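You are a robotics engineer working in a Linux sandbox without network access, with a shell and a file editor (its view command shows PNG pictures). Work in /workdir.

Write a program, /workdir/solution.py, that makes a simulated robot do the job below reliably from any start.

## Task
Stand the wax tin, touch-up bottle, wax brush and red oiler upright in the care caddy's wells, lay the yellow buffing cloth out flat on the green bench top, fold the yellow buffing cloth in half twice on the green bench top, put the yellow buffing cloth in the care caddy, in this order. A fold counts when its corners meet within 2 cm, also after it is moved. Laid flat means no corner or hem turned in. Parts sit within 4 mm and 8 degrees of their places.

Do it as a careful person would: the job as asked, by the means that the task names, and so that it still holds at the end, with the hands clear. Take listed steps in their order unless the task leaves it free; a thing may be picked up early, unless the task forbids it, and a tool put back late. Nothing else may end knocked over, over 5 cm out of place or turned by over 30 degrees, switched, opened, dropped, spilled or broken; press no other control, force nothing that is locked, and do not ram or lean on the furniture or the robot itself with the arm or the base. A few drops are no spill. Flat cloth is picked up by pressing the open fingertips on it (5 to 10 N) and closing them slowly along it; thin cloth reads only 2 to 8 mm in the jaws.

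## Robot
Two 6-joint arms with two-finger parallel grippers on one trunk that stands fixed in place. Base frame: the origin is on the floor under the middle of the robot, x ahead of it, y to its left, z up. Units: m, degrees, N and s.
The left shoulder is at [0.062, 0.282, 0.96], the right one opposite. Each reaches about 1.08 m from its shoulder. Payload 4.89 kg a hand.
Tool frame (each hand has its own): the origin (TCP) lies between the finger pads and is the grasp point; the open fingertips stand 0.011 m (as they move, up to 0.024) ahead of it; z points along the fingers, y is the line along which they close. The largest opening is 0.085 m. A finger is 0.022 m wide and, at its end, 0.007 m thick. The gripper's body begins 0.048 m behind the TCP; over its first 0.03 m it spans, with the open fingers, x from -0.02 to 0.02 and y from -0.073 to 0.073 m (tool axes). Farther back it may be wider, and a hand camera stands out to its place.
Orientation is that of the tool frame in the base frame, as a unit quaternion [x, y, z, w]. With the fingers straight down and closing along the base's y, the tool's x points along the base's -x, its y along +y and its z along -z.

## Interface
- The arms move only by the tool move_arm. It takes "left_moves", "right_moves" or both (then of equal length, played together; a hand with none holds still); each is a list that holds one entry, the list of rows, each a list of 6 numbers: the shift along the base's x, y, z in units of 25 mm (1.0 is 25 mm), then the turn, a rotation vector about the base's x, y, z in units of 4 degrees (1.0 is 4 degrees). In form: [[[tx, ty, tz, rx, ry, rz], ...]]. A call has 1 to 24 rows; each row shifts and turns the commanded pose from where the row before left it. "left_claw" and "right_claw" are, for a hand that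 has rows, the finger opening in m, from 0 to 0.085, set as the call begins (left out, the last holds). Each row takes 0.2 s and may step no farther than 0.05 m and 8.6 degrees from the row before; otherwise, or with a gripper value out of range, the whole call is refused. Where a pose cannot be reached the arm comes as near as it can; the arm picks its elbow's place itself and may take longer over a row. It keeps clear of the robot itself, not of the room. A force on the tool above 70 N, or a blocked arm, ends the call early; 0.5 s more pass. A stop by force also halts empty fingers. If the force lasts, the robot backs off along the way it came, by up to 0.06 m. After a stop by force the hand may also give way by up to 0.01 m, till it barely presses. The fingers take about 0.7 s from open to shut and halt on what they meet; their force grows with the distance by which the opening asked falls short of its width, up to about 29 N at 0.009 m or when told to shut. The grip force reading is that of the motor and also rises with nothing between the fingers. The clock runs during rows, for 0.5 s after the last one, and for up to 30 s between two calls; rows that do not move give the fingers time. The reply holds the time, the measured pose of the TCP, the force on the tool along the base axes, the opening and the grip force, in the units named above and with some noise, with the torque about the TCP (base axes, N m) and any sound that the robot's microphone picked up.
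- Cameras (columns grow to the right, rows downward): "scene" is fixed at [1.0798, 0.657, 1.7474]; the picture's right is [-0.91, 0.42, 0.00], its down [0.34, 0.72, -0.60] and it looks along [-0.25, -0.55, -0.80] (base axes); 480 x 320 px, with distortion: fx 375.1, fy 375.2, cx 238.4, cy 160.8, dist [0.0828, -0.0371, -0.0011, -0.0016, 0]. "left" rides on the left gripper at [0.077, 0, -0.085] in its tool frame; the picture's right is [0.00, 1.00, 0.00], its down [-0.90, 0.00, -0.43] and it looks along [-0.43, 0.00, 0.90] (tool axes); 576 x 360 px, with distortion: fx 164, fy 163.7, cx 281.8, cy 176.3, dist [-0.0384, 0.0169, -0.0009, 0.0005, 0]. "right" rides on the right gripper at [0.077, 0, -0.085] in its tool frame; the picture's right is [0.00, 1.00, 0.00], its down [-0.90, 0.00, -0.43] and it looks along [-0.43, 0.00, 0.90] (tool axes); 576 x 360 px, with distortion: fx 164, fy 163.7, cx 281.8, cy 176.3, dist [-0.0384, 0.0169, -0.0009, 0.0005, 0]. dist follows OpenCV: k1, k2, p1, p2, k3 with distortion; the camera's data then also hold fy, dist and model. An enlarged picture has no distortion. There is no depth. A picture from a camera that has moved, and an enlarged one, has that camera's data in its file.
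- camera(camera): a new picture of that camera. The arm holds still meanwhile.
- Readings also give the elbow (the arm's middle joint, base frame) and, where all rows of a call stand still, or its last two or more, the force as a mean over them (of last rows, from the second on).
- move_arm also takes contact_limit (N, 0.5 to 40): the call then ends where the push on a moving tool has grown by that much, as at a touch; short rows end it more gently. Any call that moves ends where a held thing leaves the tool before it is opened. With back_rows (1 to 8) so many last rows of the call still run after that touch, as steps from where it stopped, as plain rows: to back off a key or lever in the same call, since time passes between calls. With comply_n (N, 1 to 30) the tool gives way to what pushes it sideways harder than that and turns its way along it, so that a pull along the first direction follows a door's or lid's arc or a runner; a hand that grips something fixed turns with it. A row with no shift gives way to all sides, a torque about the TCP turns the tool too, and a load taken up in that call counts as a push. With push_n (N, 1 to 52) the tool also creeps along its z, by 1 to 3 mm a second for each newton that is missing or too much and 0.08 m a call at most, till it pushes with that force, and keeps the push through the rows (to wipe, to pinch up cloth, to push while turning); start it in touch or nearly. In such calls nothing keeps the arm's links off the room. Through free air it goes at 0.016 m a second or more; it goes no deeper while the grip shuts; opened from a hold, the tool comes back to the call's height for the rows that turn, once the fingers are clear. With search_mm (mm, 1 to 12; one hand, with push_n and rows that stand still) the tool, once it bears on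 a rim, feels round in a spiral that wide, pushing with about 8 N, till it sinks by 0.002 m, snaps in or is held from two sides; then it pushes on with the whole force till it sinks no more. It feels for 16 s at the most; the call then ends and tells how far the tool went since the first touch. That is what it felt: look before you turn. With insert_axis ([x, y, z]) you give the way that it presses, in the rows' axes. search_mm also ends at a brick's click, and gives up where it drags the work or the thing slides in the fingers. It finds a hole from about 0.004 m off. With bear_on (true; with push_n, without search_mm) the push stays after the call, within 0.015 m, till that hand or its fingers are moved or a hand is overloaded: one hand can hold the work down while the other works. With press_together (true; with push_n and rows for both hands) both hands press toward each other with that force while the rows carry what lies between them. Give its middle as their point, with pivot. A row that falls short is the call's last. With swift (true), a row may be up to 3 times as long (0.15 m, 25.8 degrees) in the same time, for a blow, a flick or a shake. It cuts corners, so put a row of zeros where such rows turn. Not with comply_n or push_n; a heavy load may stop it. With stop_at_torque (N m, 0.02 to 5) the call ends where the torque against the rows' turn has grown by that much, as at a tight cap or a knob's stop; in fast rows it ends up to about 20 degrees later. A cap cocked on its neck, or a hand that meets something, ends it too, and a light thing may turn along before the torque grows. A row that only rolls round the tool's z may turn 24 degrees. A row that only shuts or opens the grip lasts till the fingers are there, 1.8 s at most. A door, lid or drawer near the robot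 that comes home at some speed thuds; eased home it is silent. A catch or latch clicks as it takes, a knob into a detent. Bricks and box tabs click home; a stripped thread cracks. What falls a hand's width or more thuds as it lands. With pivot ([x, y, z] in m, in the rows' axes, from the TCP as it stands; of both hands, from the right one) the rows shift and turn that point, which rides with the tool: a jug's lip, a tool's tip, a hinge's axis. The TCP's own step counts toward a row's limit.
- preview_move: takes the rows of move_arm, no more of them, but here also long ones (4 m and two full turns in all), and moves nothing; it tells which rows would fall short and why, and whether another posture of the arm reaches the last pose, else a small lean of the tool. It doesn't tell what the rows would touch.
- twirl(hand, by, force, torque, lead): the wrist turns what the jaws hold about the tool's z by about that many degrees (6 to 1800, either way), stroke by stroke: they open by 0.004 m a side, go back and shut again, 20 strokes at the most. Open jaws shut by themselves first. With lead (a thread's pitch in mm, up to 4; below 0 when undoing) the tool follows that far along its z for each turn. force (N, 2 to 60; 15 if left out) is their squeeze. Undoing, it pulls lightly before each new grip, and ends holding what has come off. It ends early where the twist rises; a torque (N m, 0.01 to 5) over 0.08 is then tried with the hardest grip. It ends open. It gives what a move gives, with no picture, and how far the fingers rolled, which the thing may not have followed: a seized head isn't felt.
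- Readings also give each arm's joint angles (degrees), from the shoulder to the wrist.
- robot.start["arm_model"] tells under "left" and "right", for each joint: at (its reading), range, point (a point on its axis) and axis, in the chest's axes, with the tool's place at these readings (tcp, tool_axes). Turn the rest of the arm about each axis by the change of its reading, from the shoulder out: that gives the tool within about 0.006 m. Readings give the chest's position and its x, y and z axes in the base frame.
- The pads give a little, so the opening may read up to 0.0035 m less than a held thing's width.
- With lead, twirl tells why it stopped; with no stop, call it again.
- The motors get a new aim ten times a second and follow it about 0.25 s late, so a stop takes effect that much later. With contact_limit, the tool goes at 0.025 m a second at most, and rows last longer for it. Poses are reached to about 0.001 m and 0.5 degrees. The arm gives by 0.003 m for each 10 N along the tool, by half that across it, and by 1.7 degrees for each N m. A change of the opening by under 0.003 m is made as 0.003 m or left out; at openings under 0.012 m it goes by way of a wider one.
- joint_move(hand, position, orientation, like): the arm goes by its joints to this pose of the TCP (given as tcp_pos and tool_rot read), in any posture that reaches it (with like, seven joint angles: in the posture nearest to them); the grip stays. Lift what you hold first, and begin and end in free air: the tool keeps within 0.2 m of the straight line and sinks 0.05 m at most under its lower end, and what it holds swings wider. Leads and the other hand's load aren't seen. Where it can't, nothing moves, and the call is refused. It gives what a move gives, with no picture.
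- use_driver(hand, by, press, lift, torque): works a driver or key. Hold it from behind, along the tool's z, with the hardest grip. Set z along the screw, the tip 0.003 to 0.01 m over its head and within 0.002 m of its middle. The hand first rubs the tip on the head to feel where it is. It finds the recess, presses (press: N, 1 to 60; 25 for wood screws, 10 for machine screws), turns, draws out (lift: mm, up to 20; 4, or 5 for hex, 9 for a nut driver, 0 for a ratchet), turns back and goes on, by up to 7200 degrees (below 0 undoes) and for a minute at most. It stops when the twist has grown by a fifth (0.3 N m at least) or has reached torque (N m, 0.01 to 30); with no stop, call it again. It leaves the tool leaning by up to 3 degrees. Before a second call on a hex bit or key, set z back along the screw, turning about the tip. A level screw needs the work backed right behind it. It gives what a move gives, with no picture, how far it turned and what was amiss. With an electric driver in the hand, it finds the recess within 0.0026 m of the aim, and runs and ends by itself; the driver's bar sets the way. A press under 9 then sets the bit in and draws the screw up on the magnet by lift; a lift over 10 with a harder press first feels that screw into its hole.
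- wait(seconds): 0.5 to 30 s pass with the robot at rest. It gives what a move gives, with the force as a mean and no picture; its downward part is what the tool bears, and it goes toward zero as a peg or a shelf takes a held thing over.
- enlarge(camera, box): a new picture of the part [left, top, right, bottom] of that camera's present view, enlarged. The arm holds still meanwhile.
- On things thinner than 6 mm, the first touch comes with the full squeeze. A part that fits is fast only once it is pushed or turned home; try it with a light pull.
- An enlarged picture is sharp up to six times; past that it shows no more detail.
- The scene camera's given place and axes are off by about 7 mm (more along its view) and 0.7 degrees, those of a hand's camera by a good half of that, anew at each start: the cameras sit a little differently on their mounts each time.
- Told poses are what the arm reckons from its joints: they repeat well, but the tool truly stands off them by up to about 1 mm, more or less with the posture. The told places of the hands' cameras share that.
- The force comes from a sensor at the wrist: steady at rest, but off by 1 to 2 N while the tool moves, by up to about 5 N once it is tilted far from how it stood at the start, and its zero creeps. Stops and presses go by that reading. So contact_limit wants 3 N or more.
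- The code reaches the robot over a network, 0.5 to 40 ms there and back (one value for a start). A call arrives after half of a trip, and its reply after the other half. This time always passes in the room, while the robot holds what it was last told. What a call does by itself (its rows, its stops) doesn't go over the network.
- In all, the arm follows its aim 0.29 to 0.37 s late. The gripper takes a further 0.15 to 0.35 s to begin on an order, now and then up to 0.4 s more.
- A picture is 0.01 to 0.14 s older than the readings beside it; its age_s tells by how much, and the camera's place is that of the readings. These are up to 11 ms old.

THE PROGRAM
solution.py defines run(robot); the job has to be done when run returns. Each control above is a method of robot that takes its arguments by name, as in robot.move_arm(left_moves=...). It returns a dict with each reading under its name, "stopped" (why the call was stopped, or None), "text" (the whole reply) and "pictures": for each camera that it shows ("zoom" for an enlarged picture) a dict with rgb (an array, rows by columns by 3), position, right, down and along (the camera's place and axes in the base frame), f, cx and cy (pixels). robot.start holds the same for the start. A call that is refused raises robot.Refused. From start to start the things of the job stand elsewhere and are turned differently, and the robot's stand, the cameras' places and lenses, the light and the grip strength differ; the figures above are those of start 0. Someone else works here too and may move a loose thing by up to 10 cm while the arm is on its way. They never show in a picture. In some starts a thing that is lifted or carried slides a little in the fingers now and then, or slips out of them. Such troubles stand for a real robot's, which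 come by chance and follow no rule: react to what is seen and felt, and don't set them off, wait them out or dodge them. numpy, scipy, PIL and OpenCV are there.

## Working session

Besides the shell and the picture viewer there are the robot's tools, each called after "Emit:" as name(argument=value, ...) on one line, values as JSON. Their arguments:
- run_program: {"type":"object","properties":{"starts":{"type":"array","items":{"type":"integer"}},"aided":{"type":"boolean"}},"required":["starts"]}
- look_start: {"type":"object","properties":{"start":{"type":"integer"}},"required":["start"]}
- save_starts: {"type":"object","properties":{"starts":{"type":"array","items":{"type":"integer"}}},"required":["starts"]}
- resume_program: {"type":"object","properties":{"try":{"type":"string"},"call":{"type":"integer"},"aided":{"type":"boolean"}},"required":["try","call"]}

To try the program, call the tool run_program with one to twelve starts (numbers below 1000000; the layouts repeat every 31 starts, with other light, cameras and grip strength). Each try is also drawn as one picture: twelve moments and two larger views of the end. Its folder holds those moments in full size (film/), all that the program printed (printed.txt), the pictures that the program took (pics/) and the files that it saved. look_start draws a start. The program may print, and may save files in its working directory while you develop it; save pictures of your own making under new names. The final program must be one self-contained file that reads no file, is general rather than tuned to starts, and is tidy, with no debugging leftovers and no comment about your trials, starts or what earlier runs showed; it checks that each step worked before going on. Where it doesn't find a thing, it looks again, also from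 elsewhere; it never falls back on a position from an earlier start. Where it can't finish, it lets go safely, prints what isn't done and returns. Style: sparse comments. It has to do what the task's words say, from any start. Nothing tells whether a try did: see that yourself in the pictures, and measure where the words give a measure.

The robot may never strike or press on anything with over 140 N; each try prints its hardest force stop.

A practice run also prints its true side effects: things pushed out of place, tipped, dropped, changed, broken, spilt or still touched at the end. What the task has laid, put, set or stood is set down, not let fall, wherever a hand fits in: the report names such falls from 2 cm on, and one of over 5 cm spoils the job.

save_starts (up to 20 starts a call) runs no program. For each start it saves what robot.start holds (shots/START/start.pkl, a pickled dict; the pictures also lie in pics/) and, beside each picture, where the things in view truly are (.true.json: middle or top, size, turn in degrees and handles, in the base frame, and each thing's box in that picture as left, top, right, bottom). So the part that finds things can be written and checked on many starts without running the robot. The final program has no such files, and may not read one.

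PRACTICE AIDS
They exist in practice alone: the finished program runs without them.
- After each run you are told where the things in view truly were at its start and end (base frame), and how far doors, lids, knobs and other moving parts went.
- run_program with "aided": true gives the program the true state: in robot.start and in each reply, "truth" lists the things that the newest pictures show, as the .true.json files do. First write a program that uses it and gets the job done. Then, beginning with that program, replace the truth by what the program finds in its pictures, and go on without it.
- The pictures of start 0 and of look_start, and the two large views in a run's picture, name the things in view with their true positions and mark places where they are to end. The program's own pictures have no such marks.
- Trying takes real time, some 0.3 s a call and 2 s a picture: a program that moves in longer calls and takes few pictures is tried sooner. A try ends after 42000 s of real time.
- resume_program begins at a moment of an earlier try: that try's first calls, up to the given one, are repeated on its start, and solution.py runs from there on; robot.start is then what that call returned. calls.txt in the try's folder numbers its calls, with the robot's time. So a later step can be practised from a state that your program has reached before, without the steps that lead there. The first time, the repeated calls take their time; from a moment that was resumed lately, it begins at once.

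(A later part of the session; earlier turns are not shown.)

View /workdir/dev/m.png

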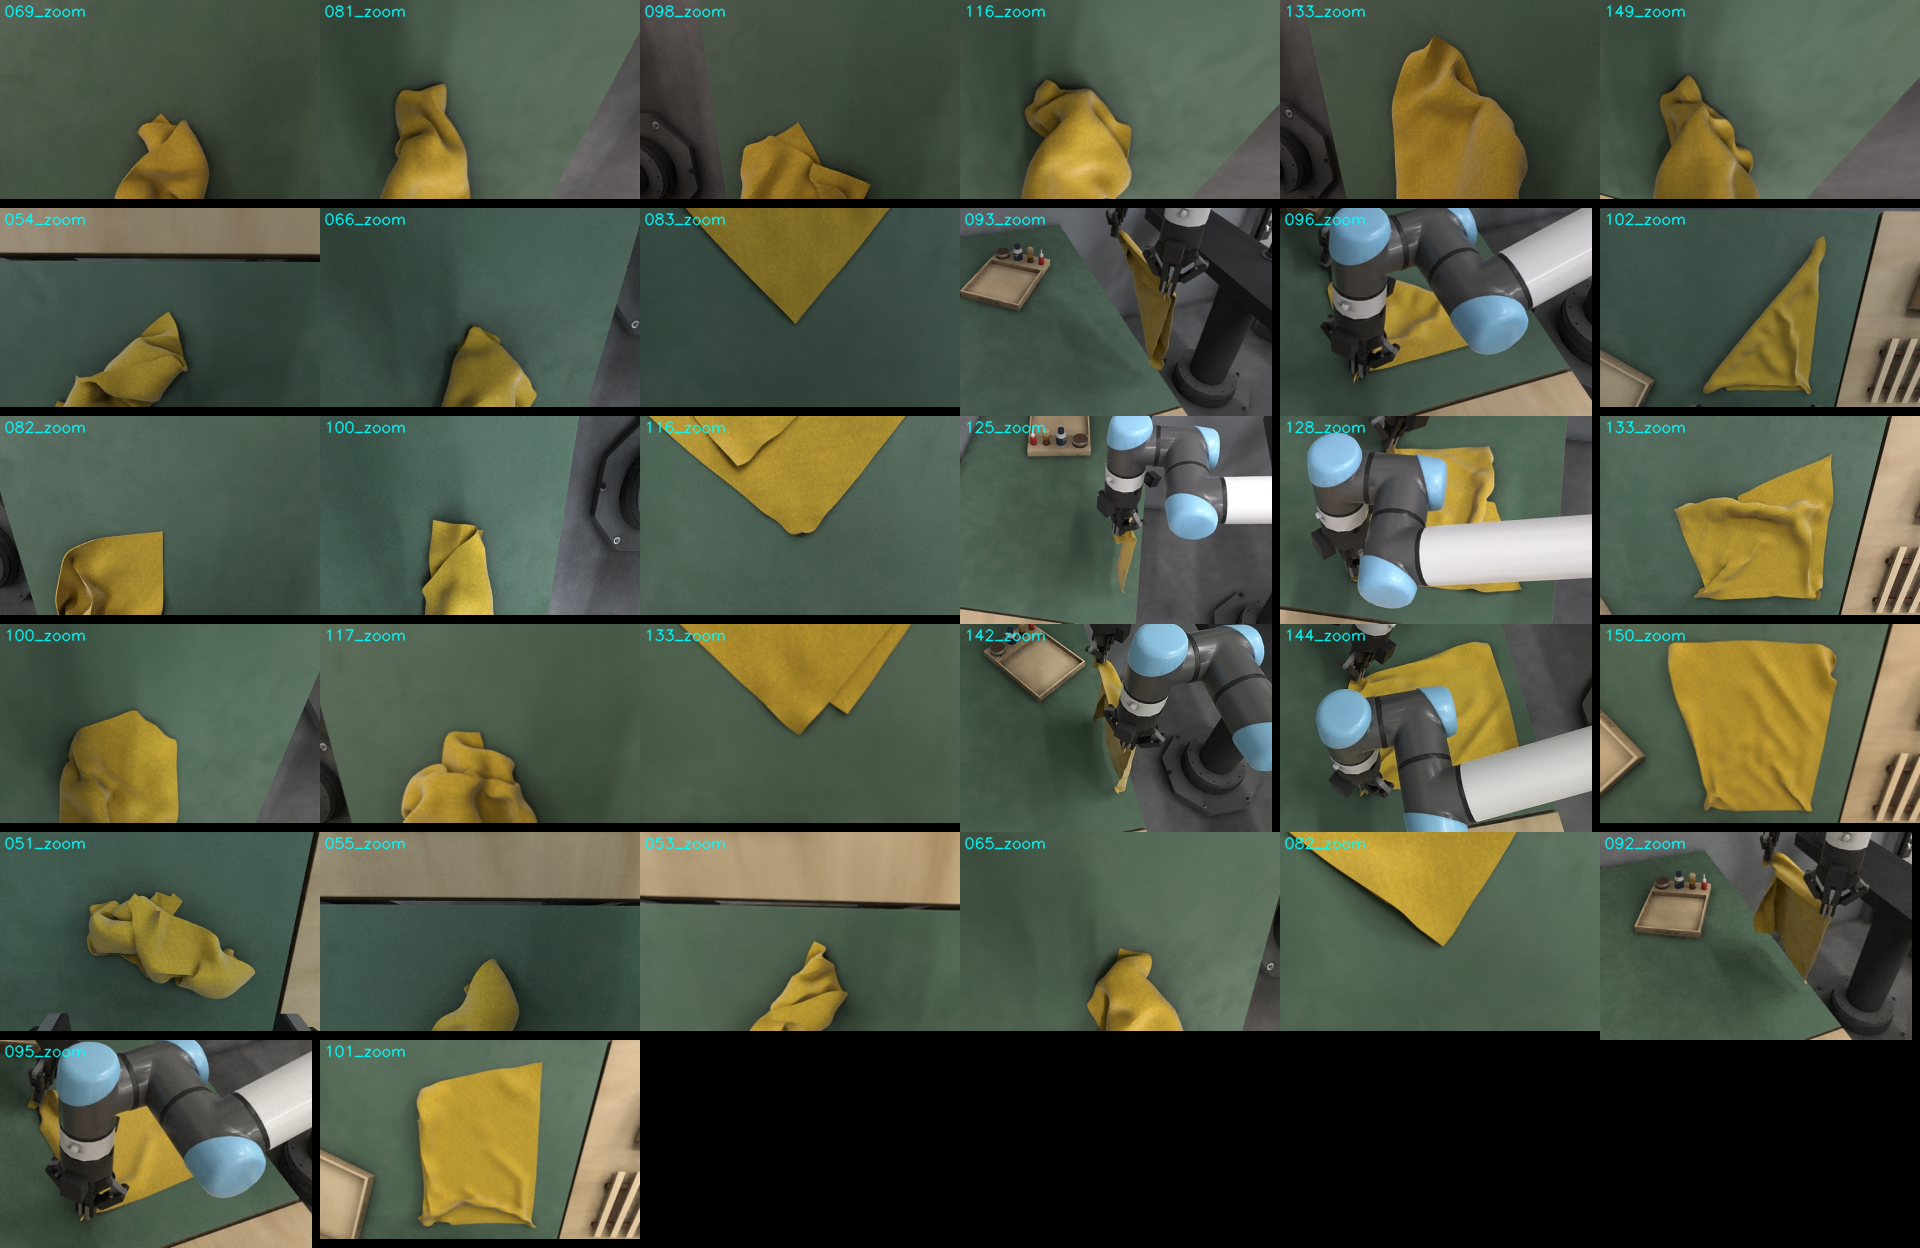

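```bash
cd /workdir && ls dev runs | head -100 && wc -l dev/*.py
```

```text
dev:
aided_items.py
cloth0.py
e1.py
e2.py
e3.py
e4.py
e5.py
lg.sh
lib0.py
lib0r.py
lib1.py
m.png
mont.py
overview.py
r0.png
r16.png
r2.png
r3.png
scenes0.png
scenes1.png
t1.py
t2.py
t3.py
t4.py
t5.py
t6.py
util.py

runs:
003_start0
004_start21
005_start21
006_start0
006_start20
006_start5
006_start6
007_start0
007_start10
007_start20
007_start22
007_start3
007_start30
007_start5
007_start6
008_start0
008_start20
008_start22
008_start3
008_start5
008_start6
   48 dev/aided_items.py
   96 dev/cloth0.py
   31 dev/e1.py
   16 dev/e2.py
   26 dev/e3.py
   34 dev/e4.py
    6 dev/e5.py
  103 dev/lib0.py
  106 dev/lib0r.py
   78 dev/lib1.py
   15 dev/mont.py
   20 dev/overview.py
   17 dev/t1.py
    4 dev/t2.py
   12 dev/t3.py
    7 dev/t4.py
   24 dev/t5.py
   25 dev/t6.py
   16 dev/util.py
  684 total
```

```bash
cd /workdir && cat dev/lib0r.py dev/lib1.py
```

```text
import numpy as np, time, pickle, cv2
from scipy.spatial.transform import Rotation as Rot

BENCH_Z = 0.74
UP = np.array([0., 0., 1.])
DOWN_R = np.diag([-1., 1., -1.])
SIDE = {'left': 1, 'right': -1}
OTHER = {'left': 'right', 'right': 'left'}
def vec(*a): return np.array(a, float)
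def unit(v):
    v = np.asarray(v, float); return v / (np.linalg.norm(v) + 1e-12)
def heading(deg): return vec(np.cos(np.radians(deg)), np.sin(np.radians(deg)), 0)
def azimuth(v): return float(np.degrees(np.arctan2(v[1], v[0])))
def wrap(a, period=360.): return (a + period / 2) % period - period / 2
def turn(axis, deg): return Rot.from_rotvec(unit(axis) * np.radians(deg)).as_matrix()
def tool(yaw=0., lean=0., toward=None):
    toward = yaw if toward is None else toward
    return turn(heading(toward - 90), lean) @ turn(UP, yaw) @ DOWN_R

def joints(hand, p, R):
    m = vec(1, -SIDE[hand], 1)
    z, x = R[:, 2] * m, R[:, 0] * m
    w = np.asarray(p) * m - 0.2421 * z - vec(0.06, -0.42, 0.96)
    r = np.hypot(w[0], w[1])
    if r < 0.15: return None
    q1 = azimuth(w) - np.degrees(np.arcsin(0.134 / r))
    out, n = heading(q1), heading(q1 + 90)
    a = unit(np.cross(z, n))
    w = w - 0.1 * a
    u, h = w @ out, w[2]
    c = (u * u + h * h - 0.425 ** 2 - 0.392 ** 2) / (2 * 0.425 * 0.392)
    if abs(c) > 1: return None
    q3 = np.arccos(c)
    q2 = np.arctan2(u, h) - np.arctan2(0.392 * np.sin(q3), 0.425 + 0.392 * c)
    q4 = np.degrees(q2 + q3 + np.arctan2(a[2], a @ out))
    q5 = np.degrees(np.arccos(np.clip(z @ n, -1, 1)))
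    q6 = np.degrees(np.arctan2(np.cross(-a, x) @ z, -a @ x))
    return vec(q1, np.degrees(q2), np.degrees(q3), q4, q5, q6)

_LOG = []
def print(*a):
    with open('log.txt', 'a') as f: f.write(' '.join(map(str, a)) + '\n')
class View:
    def __init__(s, d):
        s.rgb = d['rgb']; s.pos = np.array(d['position'], float)
        s.R = np.array([d['right'], d['down'], d['along']], float)
        s.K = np.array([[d['f'], 0, d['cx']], [0, d.get('fy', d['f']), d['cy']], [0, 0, 1.]])
        s.dist = np.array(d.get('dist', np.zeros(5)), float)
    def px(s, P):
        P = np.asarray(P, float); c = (P.reshape(-1, 3) - s.pos) @ s.R.T
        uv = cv2.projectPoints(c, np.zeros(3), np.zeros(3), s.K, s.dist)[0]
        return uv.reshape(P.shape[:-1] + (2,))
    def ray(s, uv):
        uv = np.asarray(uv, float)
        n = cv2.undistortPoints(uv.reshape(-1, 1, 2), s.K, s.dist).reshape(-1, 2)
        return (np.c_[n, np.ones(len(n))] @ s.R).reshape(uv.shape[:-1] + (3,))
    def on(s, uv, z):
        d = s.ray(uv); return s.pos + d * ((z - s.pos[2]) / d[..., 2:3])

class Rig:
    def __init__(s, robot):
        s.robot = robot; s.now = robot.start; s.truth = robot.start.get('truth'); s.n = 0
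        s.lens = {k: dict(v) for k, v in robot.start.get('pictures', {}).items()}
    def pose(s, h): return np.array(s.now[h + '_tcp_pos']), Rot.from_quat(s.now[h + '_tool_rot']).as_matrix()
    def call(s, name, **k):
        r = getattr(s.robot, name)(**k); s.n += 1
        if 'time_s' in r and 'left_tcp_pos' in r: s.now = r
        extra = [l.replace('the force on the tool changed by as much as was asked; the commanded pose now lies on the row\'s line, as far along as the tool got','touch') for l in r['text'].split('\n') if not l.startswith(('time_s', 'left_', 'right_', 'chest', 'left joints', 'right joints', 'taken', 'stops so far')) and 'times; it has' not in l]
        if extra: print('   !', name, ' | '.join(extra)[:300])
        if r.get('truth'): s.truth = r['truth']
        return r
    def go(s, goals, speed=0.2, spin=40., claw=None, rest=0, **opt):
        paths = {h: [s.pose(h)] + (list(g) if isinstance(g, list) else [g]) for h, g in goals.items()}
        rows = {h: [] for h in paths}
        for i in range(max(map(len, paths.values())) - 1):
            legs = {}
            for h, path in paths.items():
                (p0, R0), (p1, R1) = path[min(i, len(path) - 1)], path[min(i + 1, len(path) - 1)]
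                legs[h] = np.asarray(p1) - p0, np.degrees(Rot.from_matrix(R1 @ R0.T).as_rotvec())
            n = max(1, *(int(np.ceil(max(np.linalg.norm(d) / speed, np.linalg.norm(w) / spin) / 0.2 - 1e-6)) for d, w in legs.values()))
            for h, (d, w) in legs.items():
                rows[h] += [np.r_[d / 0.025 / n, w / 4 / n].tolist()] * n
        for h in rows: rows[h] += [[0.] * 6] * rest
        total = len(next(iter(rows.values())))
        for i in range(0, total, 24):
            k = {h + '_moves': [r[i:i + 24]] for h, r in rows.items()}
            for h, c in (claw or {}).items(): k[h + '_claw'] = float(c)
            r = s.call('move_arm', **k, **opt)
            if r['stopped']: break
        return r
    def hold(s, h, claw, rows=5, **opt):
        return s.call('move_arm', **{h + '_moves': [[[0.] * 6] * rows], h + '_claw': float(claw)}, **opt)
    def cam(s, c): return View(s.call('camera', camera=c)['pictures'][c])
    def zoom(s, c, pts, view=None):
        v = view or s.cam(c); uv = v.px(np.asarray(pts, float)); H, W = v.rgb.shape[:2]
        lo, hi = np.maximum(uv.min(0), 0), np.minimum(uv.max(0), [W, H])
        return View(s.call('enlarge', camera=c, box=[int(lo[0]), int(lo[1]), int(np.ceil(hi[0])), int(np.ceil(hi[1]))])['pictures']['zoom'])
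    def true(s, name): return next(t for t in s.truth if name in t['name'] and 'centre' in t)
    def show(s, tag=''):
        r = s.now
        print(f"[{s.n}] t={r['time_s']} {tag}", *[f"{h[0]}:{r[h+'_tcp_pos']} F={r[h+'_wrist_force']} w={r[h+'_grip_width']} g={r[h+'_finger_force']}" for h in SIDE])
    def cloth(s):
        t = s.true('cloth'); print('   cloth', t['own_corners'], t['lies_open'], 'top', t['top_z'], {k: v for k, v in t.items() if k not in ('name', 'own_corners', 'lies_open', 'top_z', 'box', 'corners')}); return np.array(t['own_corners'])
def cube(c, r):
    r = np.broadcast_to(r, 3)
    return np.array(c) + np.array([[i, j, k] for i in (-1, 1) for j in (-1, 1) for k in (-1, 1)]) * r

LIMITS = vec([-170, 170], [-95, 112], [2, 164], [-66, 273], [10, 170], [-175, 175])
def tip(opening): return 0.024 - 0.057 + np.sqrt(0.057 ** 2 - (opening / 2 - 0.006) ** 2)
def reachable(hand, p, R, bend=14.):
    q = joints(hand, p, R)
    return q is not None and q[2] > bend and bool(np.all((q > LIMITS[:, 0] + 6) & (q < LIMITS[:, 1] - 6)))
def hand_balls(opening):
    y, t, b = opening / 2, tip(opening), []
    for s in (-1, 1):
        for x in (-1, 1):
            b += [(x * .0075, s * (y + .0035), t - .0035, .0035), (x * .008, s * (y + .022), t - .053, .011)]
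            b += [(x * .004, s * (y + .007), t - d, .008) for d in (.013, .025, .037)]
        b += [(0, s * (.035 + y * .6), -.045, .016), (0, s * .058, -.07, .018)]
    b += [(0, 0, -.075, .03), (0, 0, -.12, .04), (0, 0, -.18, .04), (0, 0, -.25, .05), (.082, 0, -.096, .021), (-.042, 0, -.097, .026)]
    return np.array(b)
def arm_balls(hand, p, R, opening):
    b = hand_balls(opening); b[:, :3] = p + b[:, :3] @ R.T
    q = joints(hand, p, R); s = -SIDE[hand]
    out, n = heading(s * q[0]), heading(s * (q[0] + 90))
    elbow = vec(.06, -s * .42, .96) + .425 * (np.sin(np.radians(q[1])) * out + np.cos(np.radians(q[1])) * UP)
    wrist = elbow + .392 * (np.sin(np.radians(q[1] + q[2])) * out + np.cos(np.radians(q[1] + q[2])) * UP)
    more = [(*(elbow + k * (wrist - elbow)), .045) for k in (.4, .6, .8)] + [(*(wrist + k * n), .048) for k in (-.02, .06, .14)]
    return np.vstack([b, more, (*elbow, .07)])

ITEMS = {
    'wax tin': dict(r=.028, h=.041, tips=(.025,), well=-.0747),
    'touch-up bottle': dict(r=.018, h=.086, tips=(.030, .042), well=-.0075),
    'wax brush': dict(r=.013, h=.083, tips=(.027, .044), well=.0451),
    'red oiler': dict(r=.011, h=.084, tips=(.027, .036), well=.0911),
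}
CADDY = vec(.112, .15); RIM_Z = BENCH_Z + .026; FLOOR_Z = BENCH_Z + .006
def in_caddy(caddy, u, w, z): return vec(caddy[0], caddy[1], z) + u * heading(caddy[2]) + w * heading(caddy[2] + 90)

class World:
    def __init__(s): s.posts = {}; s.heap = np.zeros((0, 4))
    def clearance(s, balls, skip=None):
        P, r = balls[:, :3], balls[:, 3]
        def solid(flat, top):
            up = P[:, 2:3] - top
            return (np.where((flat > 0) & (up > 0), np.hypot(flat, up), np.maximum(flat, up)) - r[:, None]).min(initial=1.)
        posts = np.array([(*p[:2], ITEMS[n]['r'], p[2] + ITEMS[n]['h']) for n, p in s.posts.items() if n != skip] + list(s.heap)).reshape(-1, 4)
        things = solid(np.linalg.norm(P[:, None, :2] - posts[:, :2], axis=2) - posts[:, 2], posts[:, 3])
        d = P - in_caddy(s.caddy, 0, 0, 0)
        flat = np.max(np.abs(np.c_[d @ heading(s.caddy[2]), d @ heading(s.caddy[2] + 90)]) - CADDY, axis=1)[:, None]
        low = r < .01
        caddy = solid(flat, RIM_Z - .008 * low[:, None])
        walls = min((P[:, 1] - r - s.right_edge + .03).min(), (s.back_edge - P[:, 0] - r).min(), (P[:, 2] - r - BENCH_Z + .02 * low).min())
        return min(things, caddy, walls)

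def grip_pose(name, foot, yaw, lean, tips):
    R = tool(yaw, lean)
    rise = tips + .011 * np.sin(np.radians(abs(lean)))
    pad = foot + UP * (rise + .012 * np.cos(np.radians(lean)))
    return pad - R[:, 2] * (tip(2 * ITEMS[name]['r']) - .012), R

def grip_options(W, hand, name, foot, lean, tips, gap):
    out = []
    for yaw in range(-210, 211, 10):
        p, R = grip_pose(name, foot, yaw, lean, tips)
        if not (reachable(hand, p, R) and reachable(hand, p + UP * .08, R)): continue
        q = joints(hand, p, R)
        if abs(-SIDE[hand] * q[0] - yaw) > 165: continue
        c = min(W.clearance(arm_balls(hand, p + UP * z, R, min(2 * ITEMS[name]['r'] + gap, .085)), name) for z in (0, .02))
        if c > .003: out.append((60 * max(0, .02 - c) + abs(q[5]) / 600 + max(0, 30 - q[2]) / 40, yaw, c))
    return sorted(out)

def plan_carry(W, hand, name, src, dst):
    best = None
    for lean in (0, 8, -8, 15, -15, 22, -22, 28, -28):
        for k, tips in enumerate(ITEMS[name]['tips']):
            base = abs(lean) / 22 + .3 * k
            if best and base >= best[0]: continue
            a = grip_options(W, hand, name, src, lean, tips, .028)
            b = a and grip_options(W, hand, name, dst, lean, tips, .008)
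            if b:
                c, ya, yb = min((x[0] + y[0] + abs(x[1] - y[1]) / 600, x[1], y[1]) for x in a for y in b)
                if not best or base + c < best[0]: best = (base + c, lean, tips, ya, yb)
    return best
```

```bash
cd /workdir && cat dev/aided_items.py dev/cloth0.py dev/e5.py
```

```text
def world(T):
    W=World(); f=lambda n,k='centre': next(t for t in T if n in t['name'] and k in t)
    c=f('caddy'); W.caddy=(*c['centre'][:2],c['yaw']); b=f('bench','top'); W.right_edge=b['top'][1]-.51; W.back_edge=b['top'][0]+.315
    for n in ITEMS: W.posts[n]=vec(*f(n)['centre'][:2],f(n)['foot_top_z'][0])
    c=f('cloth')['centre']; W.heap=np.array([(c[0],c[1]+d,.05,.81) for d in (-.06,0,.06)])
    return W
PARK={'left':(vec(.45,.55,1.05),tool(0)),'right':(vec(.55,-.3,1.05),tool(0))}
def yaws(p0,p1,ya,yb,lean,n=4):
    return [(p0+(p1-p0)*k/n,tool(ya+(yb-ya)*k/n,lean)) for k in range(1,n+1)]
def carry(g,W,h,n,dst,plan):
    _,lean,tips,ya,yb=plan; d=2*ITEMS[n]['r']
    p,R=grip_pose(n,W.posts[n],ya,lean,tips); q,Q=grip_pose(n,dst,yb,lean,tips)
    p0,R0=g.pose(h); y0=azimuth(R0[:,1])-90
    g.go({h:yaws(p0,p+UP*.11,wrap(y0),ya,lean)},speed=.24,spin=42,claw={h:min(.085,d+.028)})
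    g.cam('scene'); W.posts[n]=world(g.truth).posts[n]; p,R=grip_pose(n,W.posts[n],ya,lean,tips)
    g.go({h:[(p+UP*.11,R),(p,R)]})
    g.hold(h,0,2); g.show('grip '+n)
    if g.now[h+'_grip_width']<.005:
        g.go({h:(p+UP*.11,R)},claw={h:.085}); g.cam('scene'); W.posts[n]=world(g.truth).posts[n]
        return carry(g,W,h,n,dst,plan_carry(W,h,n,W.posts[n],dst))
    g.go({h:[(p+UP*.1,R)]+yaws(p+UP*.1,q+UP*.1,ya,yb,lean)+[(q+UP*.03,Q)]}); g.show()
    r=g.go({h:(q-UP*.003,Q)},contact_limit=5); g.show('down %.4f'%(g.pose(h)[0][2]-q[2]))
    if g.pose(h)[0][2]-q[2]>.008:
        g.call('move_arm',**{h+'_moves':[[[0.]*6]*5]},push_n=8,search_mm=5,insert_axis=[0,0,-1]); g.show('search %s'%(g.pose(h)[0]-q).round(4))
    g.hold(h,min(.085,d+.01),2)
    g.go({h:(q+UP*.1,Q)})
    W.posts[n]=dst
def items(g):
    g.go({'left':PARK['left']},speed=.24); g.cam('scene')
    W=world(g.truth)
    for n,it in ITEMS.items():
        g.cam('scene'); W=world(g.truth)
        dst=in_caddy(W.caddy,it['well'],.11,FLOOR_Z)
        p=plan_carry(W,'right',n,W.posts[n],dst)
        if not p:
            mid=max((vec(x,y,.74) for x in (.66,.72) for y in (-.05,0,.05,.1,.15,.2)),key=lambda m:W.clearance(np.array([[*(m+UP*.03),.0]]))+min(np.linalg.norm(m-v) for v in W.posts.values()))
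            g.go({'right':PARK['right']})
            carry(g,W,'left',n,mid,plan_carry(W,'left',n,W.posts[n],mid)); g.go({'left':PARK['left']})
            p=plan_carry(W,'right',n,W.posts[n],dst)
        if p: carry(g,W,'right',n,dst,p)
    p0,R0=g.pose('right')
    g.go({'right':yaws(p0,PARK['right'][0],wrap(azimuth(R0[:,1])-90),0,0)})
    g.cam('scene')
    return W
def lean_for(h,p,toward,extra=0):
    for lean in range(0,50,3):
        if reachable(h,p,tool(toward,lean)): return lean

def radial(h,p):
    d=np.asarray(p)[:2]-(.06,SIDE[h]*.42); return azimuth(d)+SIDE[h]*np.degrees(np.arcsin(.134/np.linalg.norm(d)))
def tips_at(h,P,yaw,flat=False,opening=0.,least=0):
    P=np.asarray(P,float)
    for lean in range(least,70,2):
        toward=yaw if flat else radial(h,P)
        if flat and abs(wrap(yaw-radial(h,P)))>90: toward+=180
        R=tool(yaw,lean,toward); p=P-R[:,2]*tip(opening)+UP*(.011*np.sin(np.radians(lean)) if flat else 0)
        if reachable(h,p,R,20) and reachable(h,p+UP*.03,R): return p,R
    raise RuntimeError('unreachable %s %s'%(h,P))
def tips(g,h):
    p,R=g.pose(h); return p+R[:,2]*tip(g.now[h+'_grip_width'])
def yaw_of(R):
    z=R[:,2]; ax=np.cross(z,-UP); T=turn(ax,np.degrees(np.arcsin(min(1,np.linalg.norm(ax))))) if np.linalg.norm(ax)>1e-6 else np.eye(3)
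    return wrap(azimuth((T@R)[:,1])-90)
def path(g,h,pts,n=3):
    P0,y0=tips(g,h),yaw_of(g.pose(h)[1]); out=[]
    for P,y in pts:
        y=y0 if y is None else y
        out+=[tips_at(h,P0+(P-P0)*k/n,y0+(y-y0)*k/n) for k in range(1,n+1)]; P0,y0=P,y
    return out
def lead(g,pts,n=3,**k): return g.go({h:path(g,h,p,n) for h,p in pts.items()},**k)
def tints(rgb,blur=1.):
    x=np.log(cv2.GaussianBlur(rgb.astype(np.float32),(0,0),blur)+4); return x[...,0]-x[...,1],x[...,2]-x[...,1],np.exp(x[...,1])
def yellow(rgb):
    r,b,G=tints(rgb); m=((r>0)&(b<-.47)&(G>22)).astype(np.uint8)
    return cv2.morphologyEx(m,cv2.MORPH_CLOSE,np.ones((5,5),np.uint8))
def outline(v,z=BENCH_Z+.002):
    cs=cv2.findContours(yellow(v.rgb),cv2.RETR_EXTERNAL,cv2.CHAIN_APPROX_NONE)[0]
    c=max(cs,key=cv2.contourArea)[:,0].astype(float); d=v.ray(c); c=c[d[:,2]<-.2*np.linalg.norm(d,axis=1)]
    return v.on(c,z)
def tip_of(P,e,r=.035):
    c=P[np.argmax(P@e)]; i=int(np.argmax(P@e)); Q=np.roll(P,-i,0); far=np.linalg.norm(Q-c,axis=1)>r
    a,b=Q[np.argmax(far)],Q[::-1][np.argmax(far[::-1])]
    return c,unit(unit(a-c)+unit(b-c)),np.degrees(np.arccos(unit(a-c)@unit(b-c)))
def over(h,c,yaw,z):
    p,R=tips_at(h,vec(c[0],c[1],BENCH_Z+z)+.06*heading(yaw),yaw); return p,R
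def pinch(g,spots,w=.05,steps=(0,)):
    def at(z): return {h:tips_at(h,vec(P[0],P[1],BENCH_Z+z),yaw,True,opening=w) for h,(P,yaw) in spots.items()}
    a,b=at(.05),at(.008)
    g.go({h:[a[h],b[h]] for h in spots},claw={h:w for h in spots})
    for h in spots:
        p,R=b[h]; g.go({h:(p-UP*.012,R)},contact_limit=4)
        g.hold(h,w,1,push_n=7)
        for s in steps: g.hold(h,s,3,push_n=7)
        g.show('pinch')
    return all(g.now[h+'_grip_width']>.0008 for h in spots)
def take(g,h,c,e,yaw0,bite=.022):
    for k in range(3):
        lead(g,{h:[(vec(c[0],c[1],BENCH_Z+.13)+.06*heading(yaw0),yaw0)]},claw={h:.05},speed=.24,spin=42)
        v=g.zoom(h,cube(c,[.09,.09,0])); c,d,ang=tip_of(outline(v),e)
        yaw=yaw0+np.clip(wrap(azimuth(d)-yaw0,180),-35,35); print('   tip',c.round(3),round(azimuth(d)),round(ang))
        if pinch(g,{h:(c+d*bite,yaw)}): return True
        lead(g,{h:[(tips(g,h)+UP*.05,None)]},1,claw={h:.05}); bite+=.008
def stretch(g,start,most,x,y,z,yaws):
    lead(g,{h:[(vec(x,y+SIDE[h]*start/2,z),yaws[h])] for h in SIDE},speed=.2,spin=42)
    g.go({h:(g.pose(h)[0]+vec(0,SIDE[h]*(most-start)/2,0),g.pose(h)[1]) for h in SIDE},contact_limit=3.5)
    d=np.linalg.norm(tips(g,'left')-tips(g,'right')); g.show('stretch %.3f'%d); return d
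def release(g,hands,w=.05):
    g.go({h:g.pose(h) for h in hands},claw={h:w for h in hands},rest=2)
    g.go({h:(g.pose(h)[0]+UP*.07,g.pose(h)[1]) for h in hands},speed=.15)
def to_flat(g,sv):
    t=g.true('cloth'); m=np.array(t['centre']); g.cloth()
    b=next(t for t in g.truth if 'bench' in t['name'])['top']; X0=b[0]-.315; Y1=b[1]+.51
    X=X0+.13; Ym=Y1-.2
    lead(g,{'left':[(vec(m[0]-.05,m[1],.98),0)]},speed=.24)
    P=outline(g.zoom('left',cube(m,[.12,.17,0])),.755); e=heading(90)
    take(g,'left',tip_of(P,e)[0],e,-90 if 1 else 0)
    h='left'
    for rnd in range(5):
        s=SIDE[h]; o=OTHER[h]; Y=-s*90
        lead(g,{h:[(tips(g,h)+UP*.12,None),(vec(X,Ym-s*.1,1.19),Y)]},speed=.24,spin=42,rest=2); g.cam('scene'); C=g.cloth(); print('   drop %.3f'%(tips(g,h)[2]-C[:,2].min()))
        lead(g,{h:[(vec(X,Ym+s*.2,.9),Y)]},speed=.16); g.cam('scene'); C=g.cloth()
        e=heading(-s*90); c=C[np.argmax(C@e)]
        if not take(g,o,c,e,-Y): return
        d=tips(g,h)-tips(g,o); est=d[2]+np.hypot(*d[:2]); print('   est %.3f'%est)
        if est>.385:
            lead(g,{o:[(tips(g,o)+UP*.08,None)]},1)
            D=stretch(g,est-.09,.44,X0+.22,Ym,1.0,{'left':-90,'right':90})
            if D>.35: break
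            lead(g,{k:[(vec(X,Ym+SIDE[k]*(D-.02)/2,.8),None)] for k in SIDE})
        else: lead(g,{h:[(vec(X,Ym+s*.22,.79),None)]})
        release(g,[h]); lead(g,{h:[(vec(X-.08,Ym+s*.28,1.0),Y)]},speed=.24); h=o
    D-=.008
    lead(g,{k:[(vec(X0+.29,Ym+SIDE[k]*D/2,.97),None),(vec(X0+.05,Ym+SIDE[k]*D/2,.755),None)] for k in SIDE},speed=.14)
    release(g,['left']); g.cam('scene'); C=g.cloth()
    if not take(g,'left',C[np.argmax(C[:,0])],heading(0),0): return
    lead(g,{k:[(tips(g,k)+UP*.1,None)] for k in SIDE},1)
    D=stretch(g,.22,.32,X0+.06,Ym,1.06,{'left':45,'right':135})-.006
    g.zoom('scene',cube(vec(X0+.06,Ym,.92),[.05,.2,.18]),sv); g.cloth()
    lead(g,{k:[(vec(X0+.02,Ym+SIDE[k]*D/2,1.05),None),(vec(X0+.15,Ym+SIDE[k]*D/2,.93),None),(vec(X0+.325,Ym+SIDE[k]*D/2,.752),None)] for k in SIDE},speed=.16)
    g.zoom('scene',cube(vec(X0+.18,Ym,.75),[.18,.18,.02]),sv); g.cloth()
    release(g,list(SIDE))
    lead(g,{'left':[(vec(X0+.22,Ym,1.0),0)],'right':[(vec(X0+.1,Ym-.35,1.0),0)]},speed=.24,spin=42,claw={'left':.085})
    g.zoom('left',cube(vec(X0+.18,Ym,.74),[.2,.2,.0])); print('FLAT?',g.n); return g.cloth()
def run(robot):
    g=Rig(robot); sv=View(robot.start['pictures']['scene'])
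    T0=time.time()
    W=items(g); print('ITEMS DONE real',time.time()-T0, g.n)
    to_flat(g,sv)
    print('real',time.time()-T0)
```

View /workdir/start0/pics/000_scene.png

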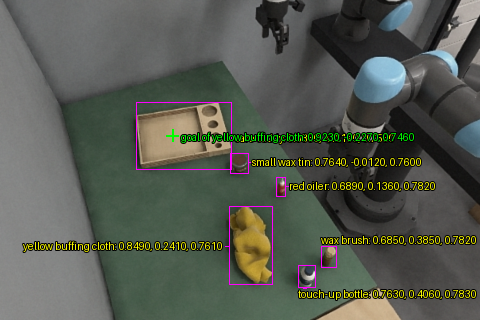

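```bash
cd /workdir && cat dev/util.py dev/mont.py dev/lg.sh dev/t5.py; cat shots/0/pics/*scene*.true.json | head -c 3000; ls runs/008_start3/pics | wc -l; tail -30 runs/008_start3/log.txt | cut -c1-260; tail -5 runs/008_start3/calls.txt | cut -c1-200
```

```text
import json,glob,os,sys
def load(p):
    p=p[:-4] if p.endswith('.png') else p
    d=json.load(open(p+'.json')); d['rgb']=np.ascontiguousarray(cv2.imread(p+'.png')[...,::-1]); v=View(d); v.d=d; return v
def side(v,c,hw,z0,z1,S,grid=0.01,alpha=1.3):
    d=np.array(c)-v.pos; d[2]=0; d=unit(d); e=np.cross(d,UP)
    u,w=np.meshgrid(np.arange(-hw,hw,S),np.arange(z1,z0,-S))
    P=np.array(c)+u[...,None]*e+w[...,None]*UP
    uv=v.px(P).astype(np.float32)
    im=cv2.convertScaleAbs(cv2.remap(v.rgb,uv[...,0],uv[...,1],cv2.INTER_CUBIC)[...,::-1],alpha=alpha).copy()
    o=im.copy()
    for z in np.arange(np.ceil(z0/grid)*grid,z1,grid):
        y=int(round((z1-z)/S)); cv2.line(o,(0,y),(im.shape[1],y),(255,255,0),1); cv2.putText(im,'%d'%round(z*1000),(2,y-2),0,.4,(0,255,255),1);cv2.putText(o,'%d'%round(z*1000),(2,y-2),0,.4,(0,255,255),1)
    for x in np.arange(-np.floor(hw/grid)*grid,hw,grid):
        xx=int(round((x+hw)/S)); cv2.line(o,(xx,0),(xx,im.shape[0]),(255,255,0) if abs(x)>1e-6 else (0,0,255),1)
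    return cv2.addWeighted(im,.65,o,.35,0)
import sys,cv2,numpy as np,os
def mont(files,cols=3,out='/workdir/dev/m.png',W=576,H=360):
    ims=[]
    for f in files:
        im=cv2.imread(f) if isinstance(f,str) else f
        s=min(W/im.shape[1],H/im.shape[0])
        im=cv2.resize(im,None,fx=s,fy=s,interpolation=cv2.INTER_AREA if s<1 else cv2.INTER_CUBIC)
        c=np.zeros((H,W,3),np.uint8); c[:min(H,im.shape[0]),:min(W,im.shape[1])]=im[:H,:W]
        if isinstance(f,str): cv2.putText(c,os.path.basename(f)[:-4],(4,16),0,0.5,(255,255,0),1,cv2.LINE_AA)
        ims.append(c)
    while len(ims)%cols: ims.append(np.zeros((H,W,3),np.uint8))
    cv2.imwrite(out,np.vstack([np.hstack(ims[i:i+cols]) for i in range(0,len(ims),cols)]))
if __name__=='__main__':
    a=sys.argv[1:]
    cols=int(a[0]); W=int(a[1]); mont(a[2:],cols,W=W,H=int(W*0.65))
#!/bin/bash
# lg.sh RUN PATTERN
for d in /workdir/runs/$1_*; do echo == ${d##*_}; sed -n '/ITEMS DONE/,$p' $d/log.txt | grep -v "touch$" | grep -E "$2" | sed -E 's/ g=[0-9.]+//g; s/ \{.centre.*//; s/F=\[[^]]*\] //g' | cut -c1-${3:-150}; done
exec(open('dev/lib0.py').read());exec(open('dev/lib1.py').read());exec(open('dev/util.py').read())
def truth(s):
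    T={}
    for c in ['scene','left','right']:
        for t in json.load(open(f'shots/{s}/pics/000_{c}.true.json'))['things']: T[(t['name'],'top' in t)]=t
    return list(T.values())
def world(T):
    W=World(); f=lambda n,k='centre': next(t for t in T if n in t['name'] and k in t)
    c=f('caddy'); W.caddy=(*c['centre'][:2],c['yaw']); b=f('bench','top'); W.right_edge=b['top'][1]-.51; W.back_edge=b['top'][0]+.315
    for n in ITEMS: W.posts[n]=vec(*f(n)['centre'][:2],.74)
    c=f('cloth')['centre']; W.heap=np.array([(c[0],c[1]+d,.05,.81) for d in (-.06,0,.06)])
    return W
if __name__=='__main__':
  for s in range(31):
    W=world(truth(s)); o=[]; t=time.time()
    for n,it in ITEMS.items():
        dst=in_caddy(W.caddy,it['well'],.11,FLOOR_Z)
        p=plan_carry(W,'right',n,W.posts[n],dst)
        if not p:
            p2=plan_carry(W,'right',n,vec(.66,-.05,.74),dst); p3=plan_carry(W,'left',n,W.posts[n],vec(.66,-.05,.74))
            o.append('T(%s,%s)'%(p3 and round(p3[0],1),p2 and (round(p2[0],1),p2[1])))
        else: o.append('%.1f l%d %d'%(p[0],p[1],p[2]*1000))
        W.posts[n]=dst
    print(s,o,round(time.time()-t,1))
{"time_s": 0.0, "things": [{"name": "care caddy", "centre": [0.886, -0.219, 0.753], "size": [0.224, 0.3, 0.026], "yaw": 78.0, "tilt": 0, "foot_top_z": [0.74, 0.766], "box": [136, 102, 231, 169]}, {"name": "small wax tin", "centre": [0.764, -0.012, 0.76], "size": [0.056, 0.056, 0.041], "yaw": 125.0, "tilt": 0, "foot_top_z": [0.74, 0.781], "box": [230, 153, 248, 173]}, {"name": "touch-up bottle", "centre": [0.763, 0.406, 0.783], "size": [0.036, 0.036, 0.086], "yaw": -152.0, "tilt": 0, "foot_top_z": [0.74, 0.826], "box": [298, 265, 315, 287]}, {"name": "wax brush", "centre": [0.685, 0.385, 0.782], "size": [0.027, 0.027, 0.083], "yaw": -161.0, "tilt":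 0, "foot_top_z": [0.74, 0.823], "box": [321, 246, 336, 267]}, {"name": "red oiler", "centre": [0.689, 0.136, 0.782], "size": [0.022, 0.022, 0.084], "yaw": -166.0, "tilt": 0, "foot_top_z": [0.74, 0.824], "box": [276, 177, 285, 196]}, {"name": "yellow buffing cloth", "centre": [0.849, 0.241, 0.761], "corners": [[0.802, 0.156, 0.754], [0.845, 0.138, 0.742], [0.892, 0.35, 0.755], [0.841, 0.358, 0.751]], "top_z": 0.802, "own_corners": [[0.796, 0.24, 0.741], [0.845, 0.138, 0.742], [0.79, 0.226, 0.768], [0.847, 0.356, 0.741]], "lies_open": 0.17, "box": [229, 206, 272, 284]}, {"name": "green bench top", "top": [0.92, -0.025, 0.74], "size": [1.02, 0.63], "yaw": -90.0}, {"name": "care caddy", "top": [0.923, -0.227, 0.746], "size": [0.212, 0.212], "yaw": 78.0}, {"name": "model drawer", "centre": [0.704, 0.645, 0.765], "size": [0.092, 0.092, 0.05], "yaw": -93.0, "tilt": 0, "foot_top_z": [0.74, 0.79]}]}80
   ! move_arm stopped in row 1 (left hand): touch
[76] t=134.4 pinch l:[0.7728, 0.1636, 0.7672] F=[0.4, -2.1, 8.0] w=0.0029 g=8.5 r:[0.735, -0.0156, 0.9234] F=[0.5, -0.2, -0.3] w=0.0031 g=39.8
   est 0.339
   cloth [[0.732, 0.077, 0.924], [0.733, 0.038, 0.867], [0.727, 0.045, 0.991], [0.745, 0.088, 1.154]] 0.13 top 1.208 {'centre': [0.74, 0.054, 1.055]}
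   drop 0.319
   cloth [[0.73, 0.255, 0.741], [0.737, 0.184, 0.741], [0.734, 0.317, 0.741], [0.743, 0.387, 0.866]] 0.25 top 0.923 {'centre': [0.756, 0.298, 0.8]}
   tip [0.752 0.153 0.742] 84 134
   ! move_arm stopped in row 1 (right hand): touch
[91] t=162.0 pinch l:[0.7355, 0.385, 0.9238] F=[-1.1, -0.2, 0.5] w=0.0029 g=7.7 r:[0.7545, 0.1743, 0.7664] F=[0.8, -1.5, 7.2] w=0.0029 g=6.1
   est 0.368
   cloth [[0.735, 0.281, 0.93], [0.747, 0.28, 1.147], [0.746, 0.261, 0.919], [0.748, 0.348, 0.811]] 0.11 top 1.202 {'centre': [0.734, 0.306, 1.006]}
   drop 0.376
   cloth [[0.721, 0.102, 0.745], [0.737, -0.032, 0.866], [0.692, 0.084, 0.741], [0.746, 0.272, 0.746]] 0.31 top 0.913 {'centre': [0.734, 0.114, 0.786]}
   tip [0.724 0.281 0.742] -77 91
   ! move_arm stopped in row 1 (left hand): touch
[106] t=187.7 pinch l:[0.7287, 0.2598, 0.7643] F=[-2.6, 0.0, 7.6] w=0.0036 g=8.5 r:[0.7347, -0.0148, 0.9236] F=[0.2, -0.4, -0.2] w=0.0029 g=5.3
   est 0.434
   ! move_arm stopped in row 2 (right hand): touch
[109] t=193.3 stretch 0.428 l:[0.825, 0.3988, 1.0237] F=[-0.8, -2.9, 0.4] w=0.0036 g=7.8 r:[0.8227, -0.0303, 1.0236] F=[-0.3, 2.3, 0.4] w=0.0029 g=5.7
   cloth [[0.849, 0.129, 0.741], [0.68, -0.038, 0.742], [0.831, 0.172, 0.747], [0.659, 0.293, 0.741]] 0.41 top 0.781 {'centre': [0.7, 0.133, 0.749]}
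   tip [0.842 0.129 0.742] -176 99
   ! move_arm stopped in row 1 (left hand): touch
[120] t=213.3 pinch l:[0.8201, 0.1273, 0.7669] F=[-0.3, -0.3, 7.0] w=0.0036 g=6.1 r:[0.6551, -0.0248, 0.7796] F=[0.4, 0.1, 0.2] w=0.0029 g=5.4
   ! move_arm stopped in row 1 (left hand): touch
[123] t=218.3 stretch 0.238 l:[0.6652, 0.3047, 1.0836] F=[-0.8, -1.7, 0.7] w=0.0031 g=5.3 r:[0.6646, 0.0662, 1.084] F=[0.3, 0.7, 0.6] w=0.0029 g=5.4
   cloth [[0.671, 0.309, 1.056], [0.681, 0.056, 1.029], [0.657, 0.073, 0.774], [0.651, 0.311, 0.79]] 0.13 top 1.073 {'centre': [0.647, 0.172, 0.933]}
   cloth [[0.935, 0.306, 0.747], [0.94, 0.081, 0.741], [0.651, 0.048, 0.757], [0.653, 0.314, 0.751]] 0.76 top 0.764 {'centre': [0.795, 0.168, 0.744]}
FLAT? 131
   cloth [[0.938, 0.315, 0.741], [0.935, 0.083, 0.741], [0.651, 0.048, 0.757], [0.653, 0.314, 0.751]] 0.79 top 0.765 {'centre': [0.795, 0.168, 0.744]}
real 708.300952911377
127 224.8 s move_arm
128 226.1 s move_arm
129 230.3 s move_arm
130 230.3 s camera
131 230.3 s enlarge
```

```bash
cd /workdir && for s in 3 6 22; do ls runs/008_start$s/pics/*.png | tail -4; done > /tmp/f.txt; cat /tmp/f.txt | tr '\n' ' '; python3 dev/mont.py 4 420 $(cat /tmp/f.txt)
```

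```text
runs/008_start3/pics/142_zoom.png runs/008_start3/pics/144_zoom.png runs/008_start3/pics/149_left.png runs/008_start3/pics/150_zoom.png runs/008_start6/pics/092_zoom.png runs/008_start6/pics/095_zoom.png runs/008_start6/pics/100_left.png runs/008_start6/pics/101_zoom.png runs/008_start22/pics/125_zoom.png runs/008_start22/pics/128_zoom.png runs/008_start22/pics/132_left.png runs/008_start22/pics/133_zoom.png 
```

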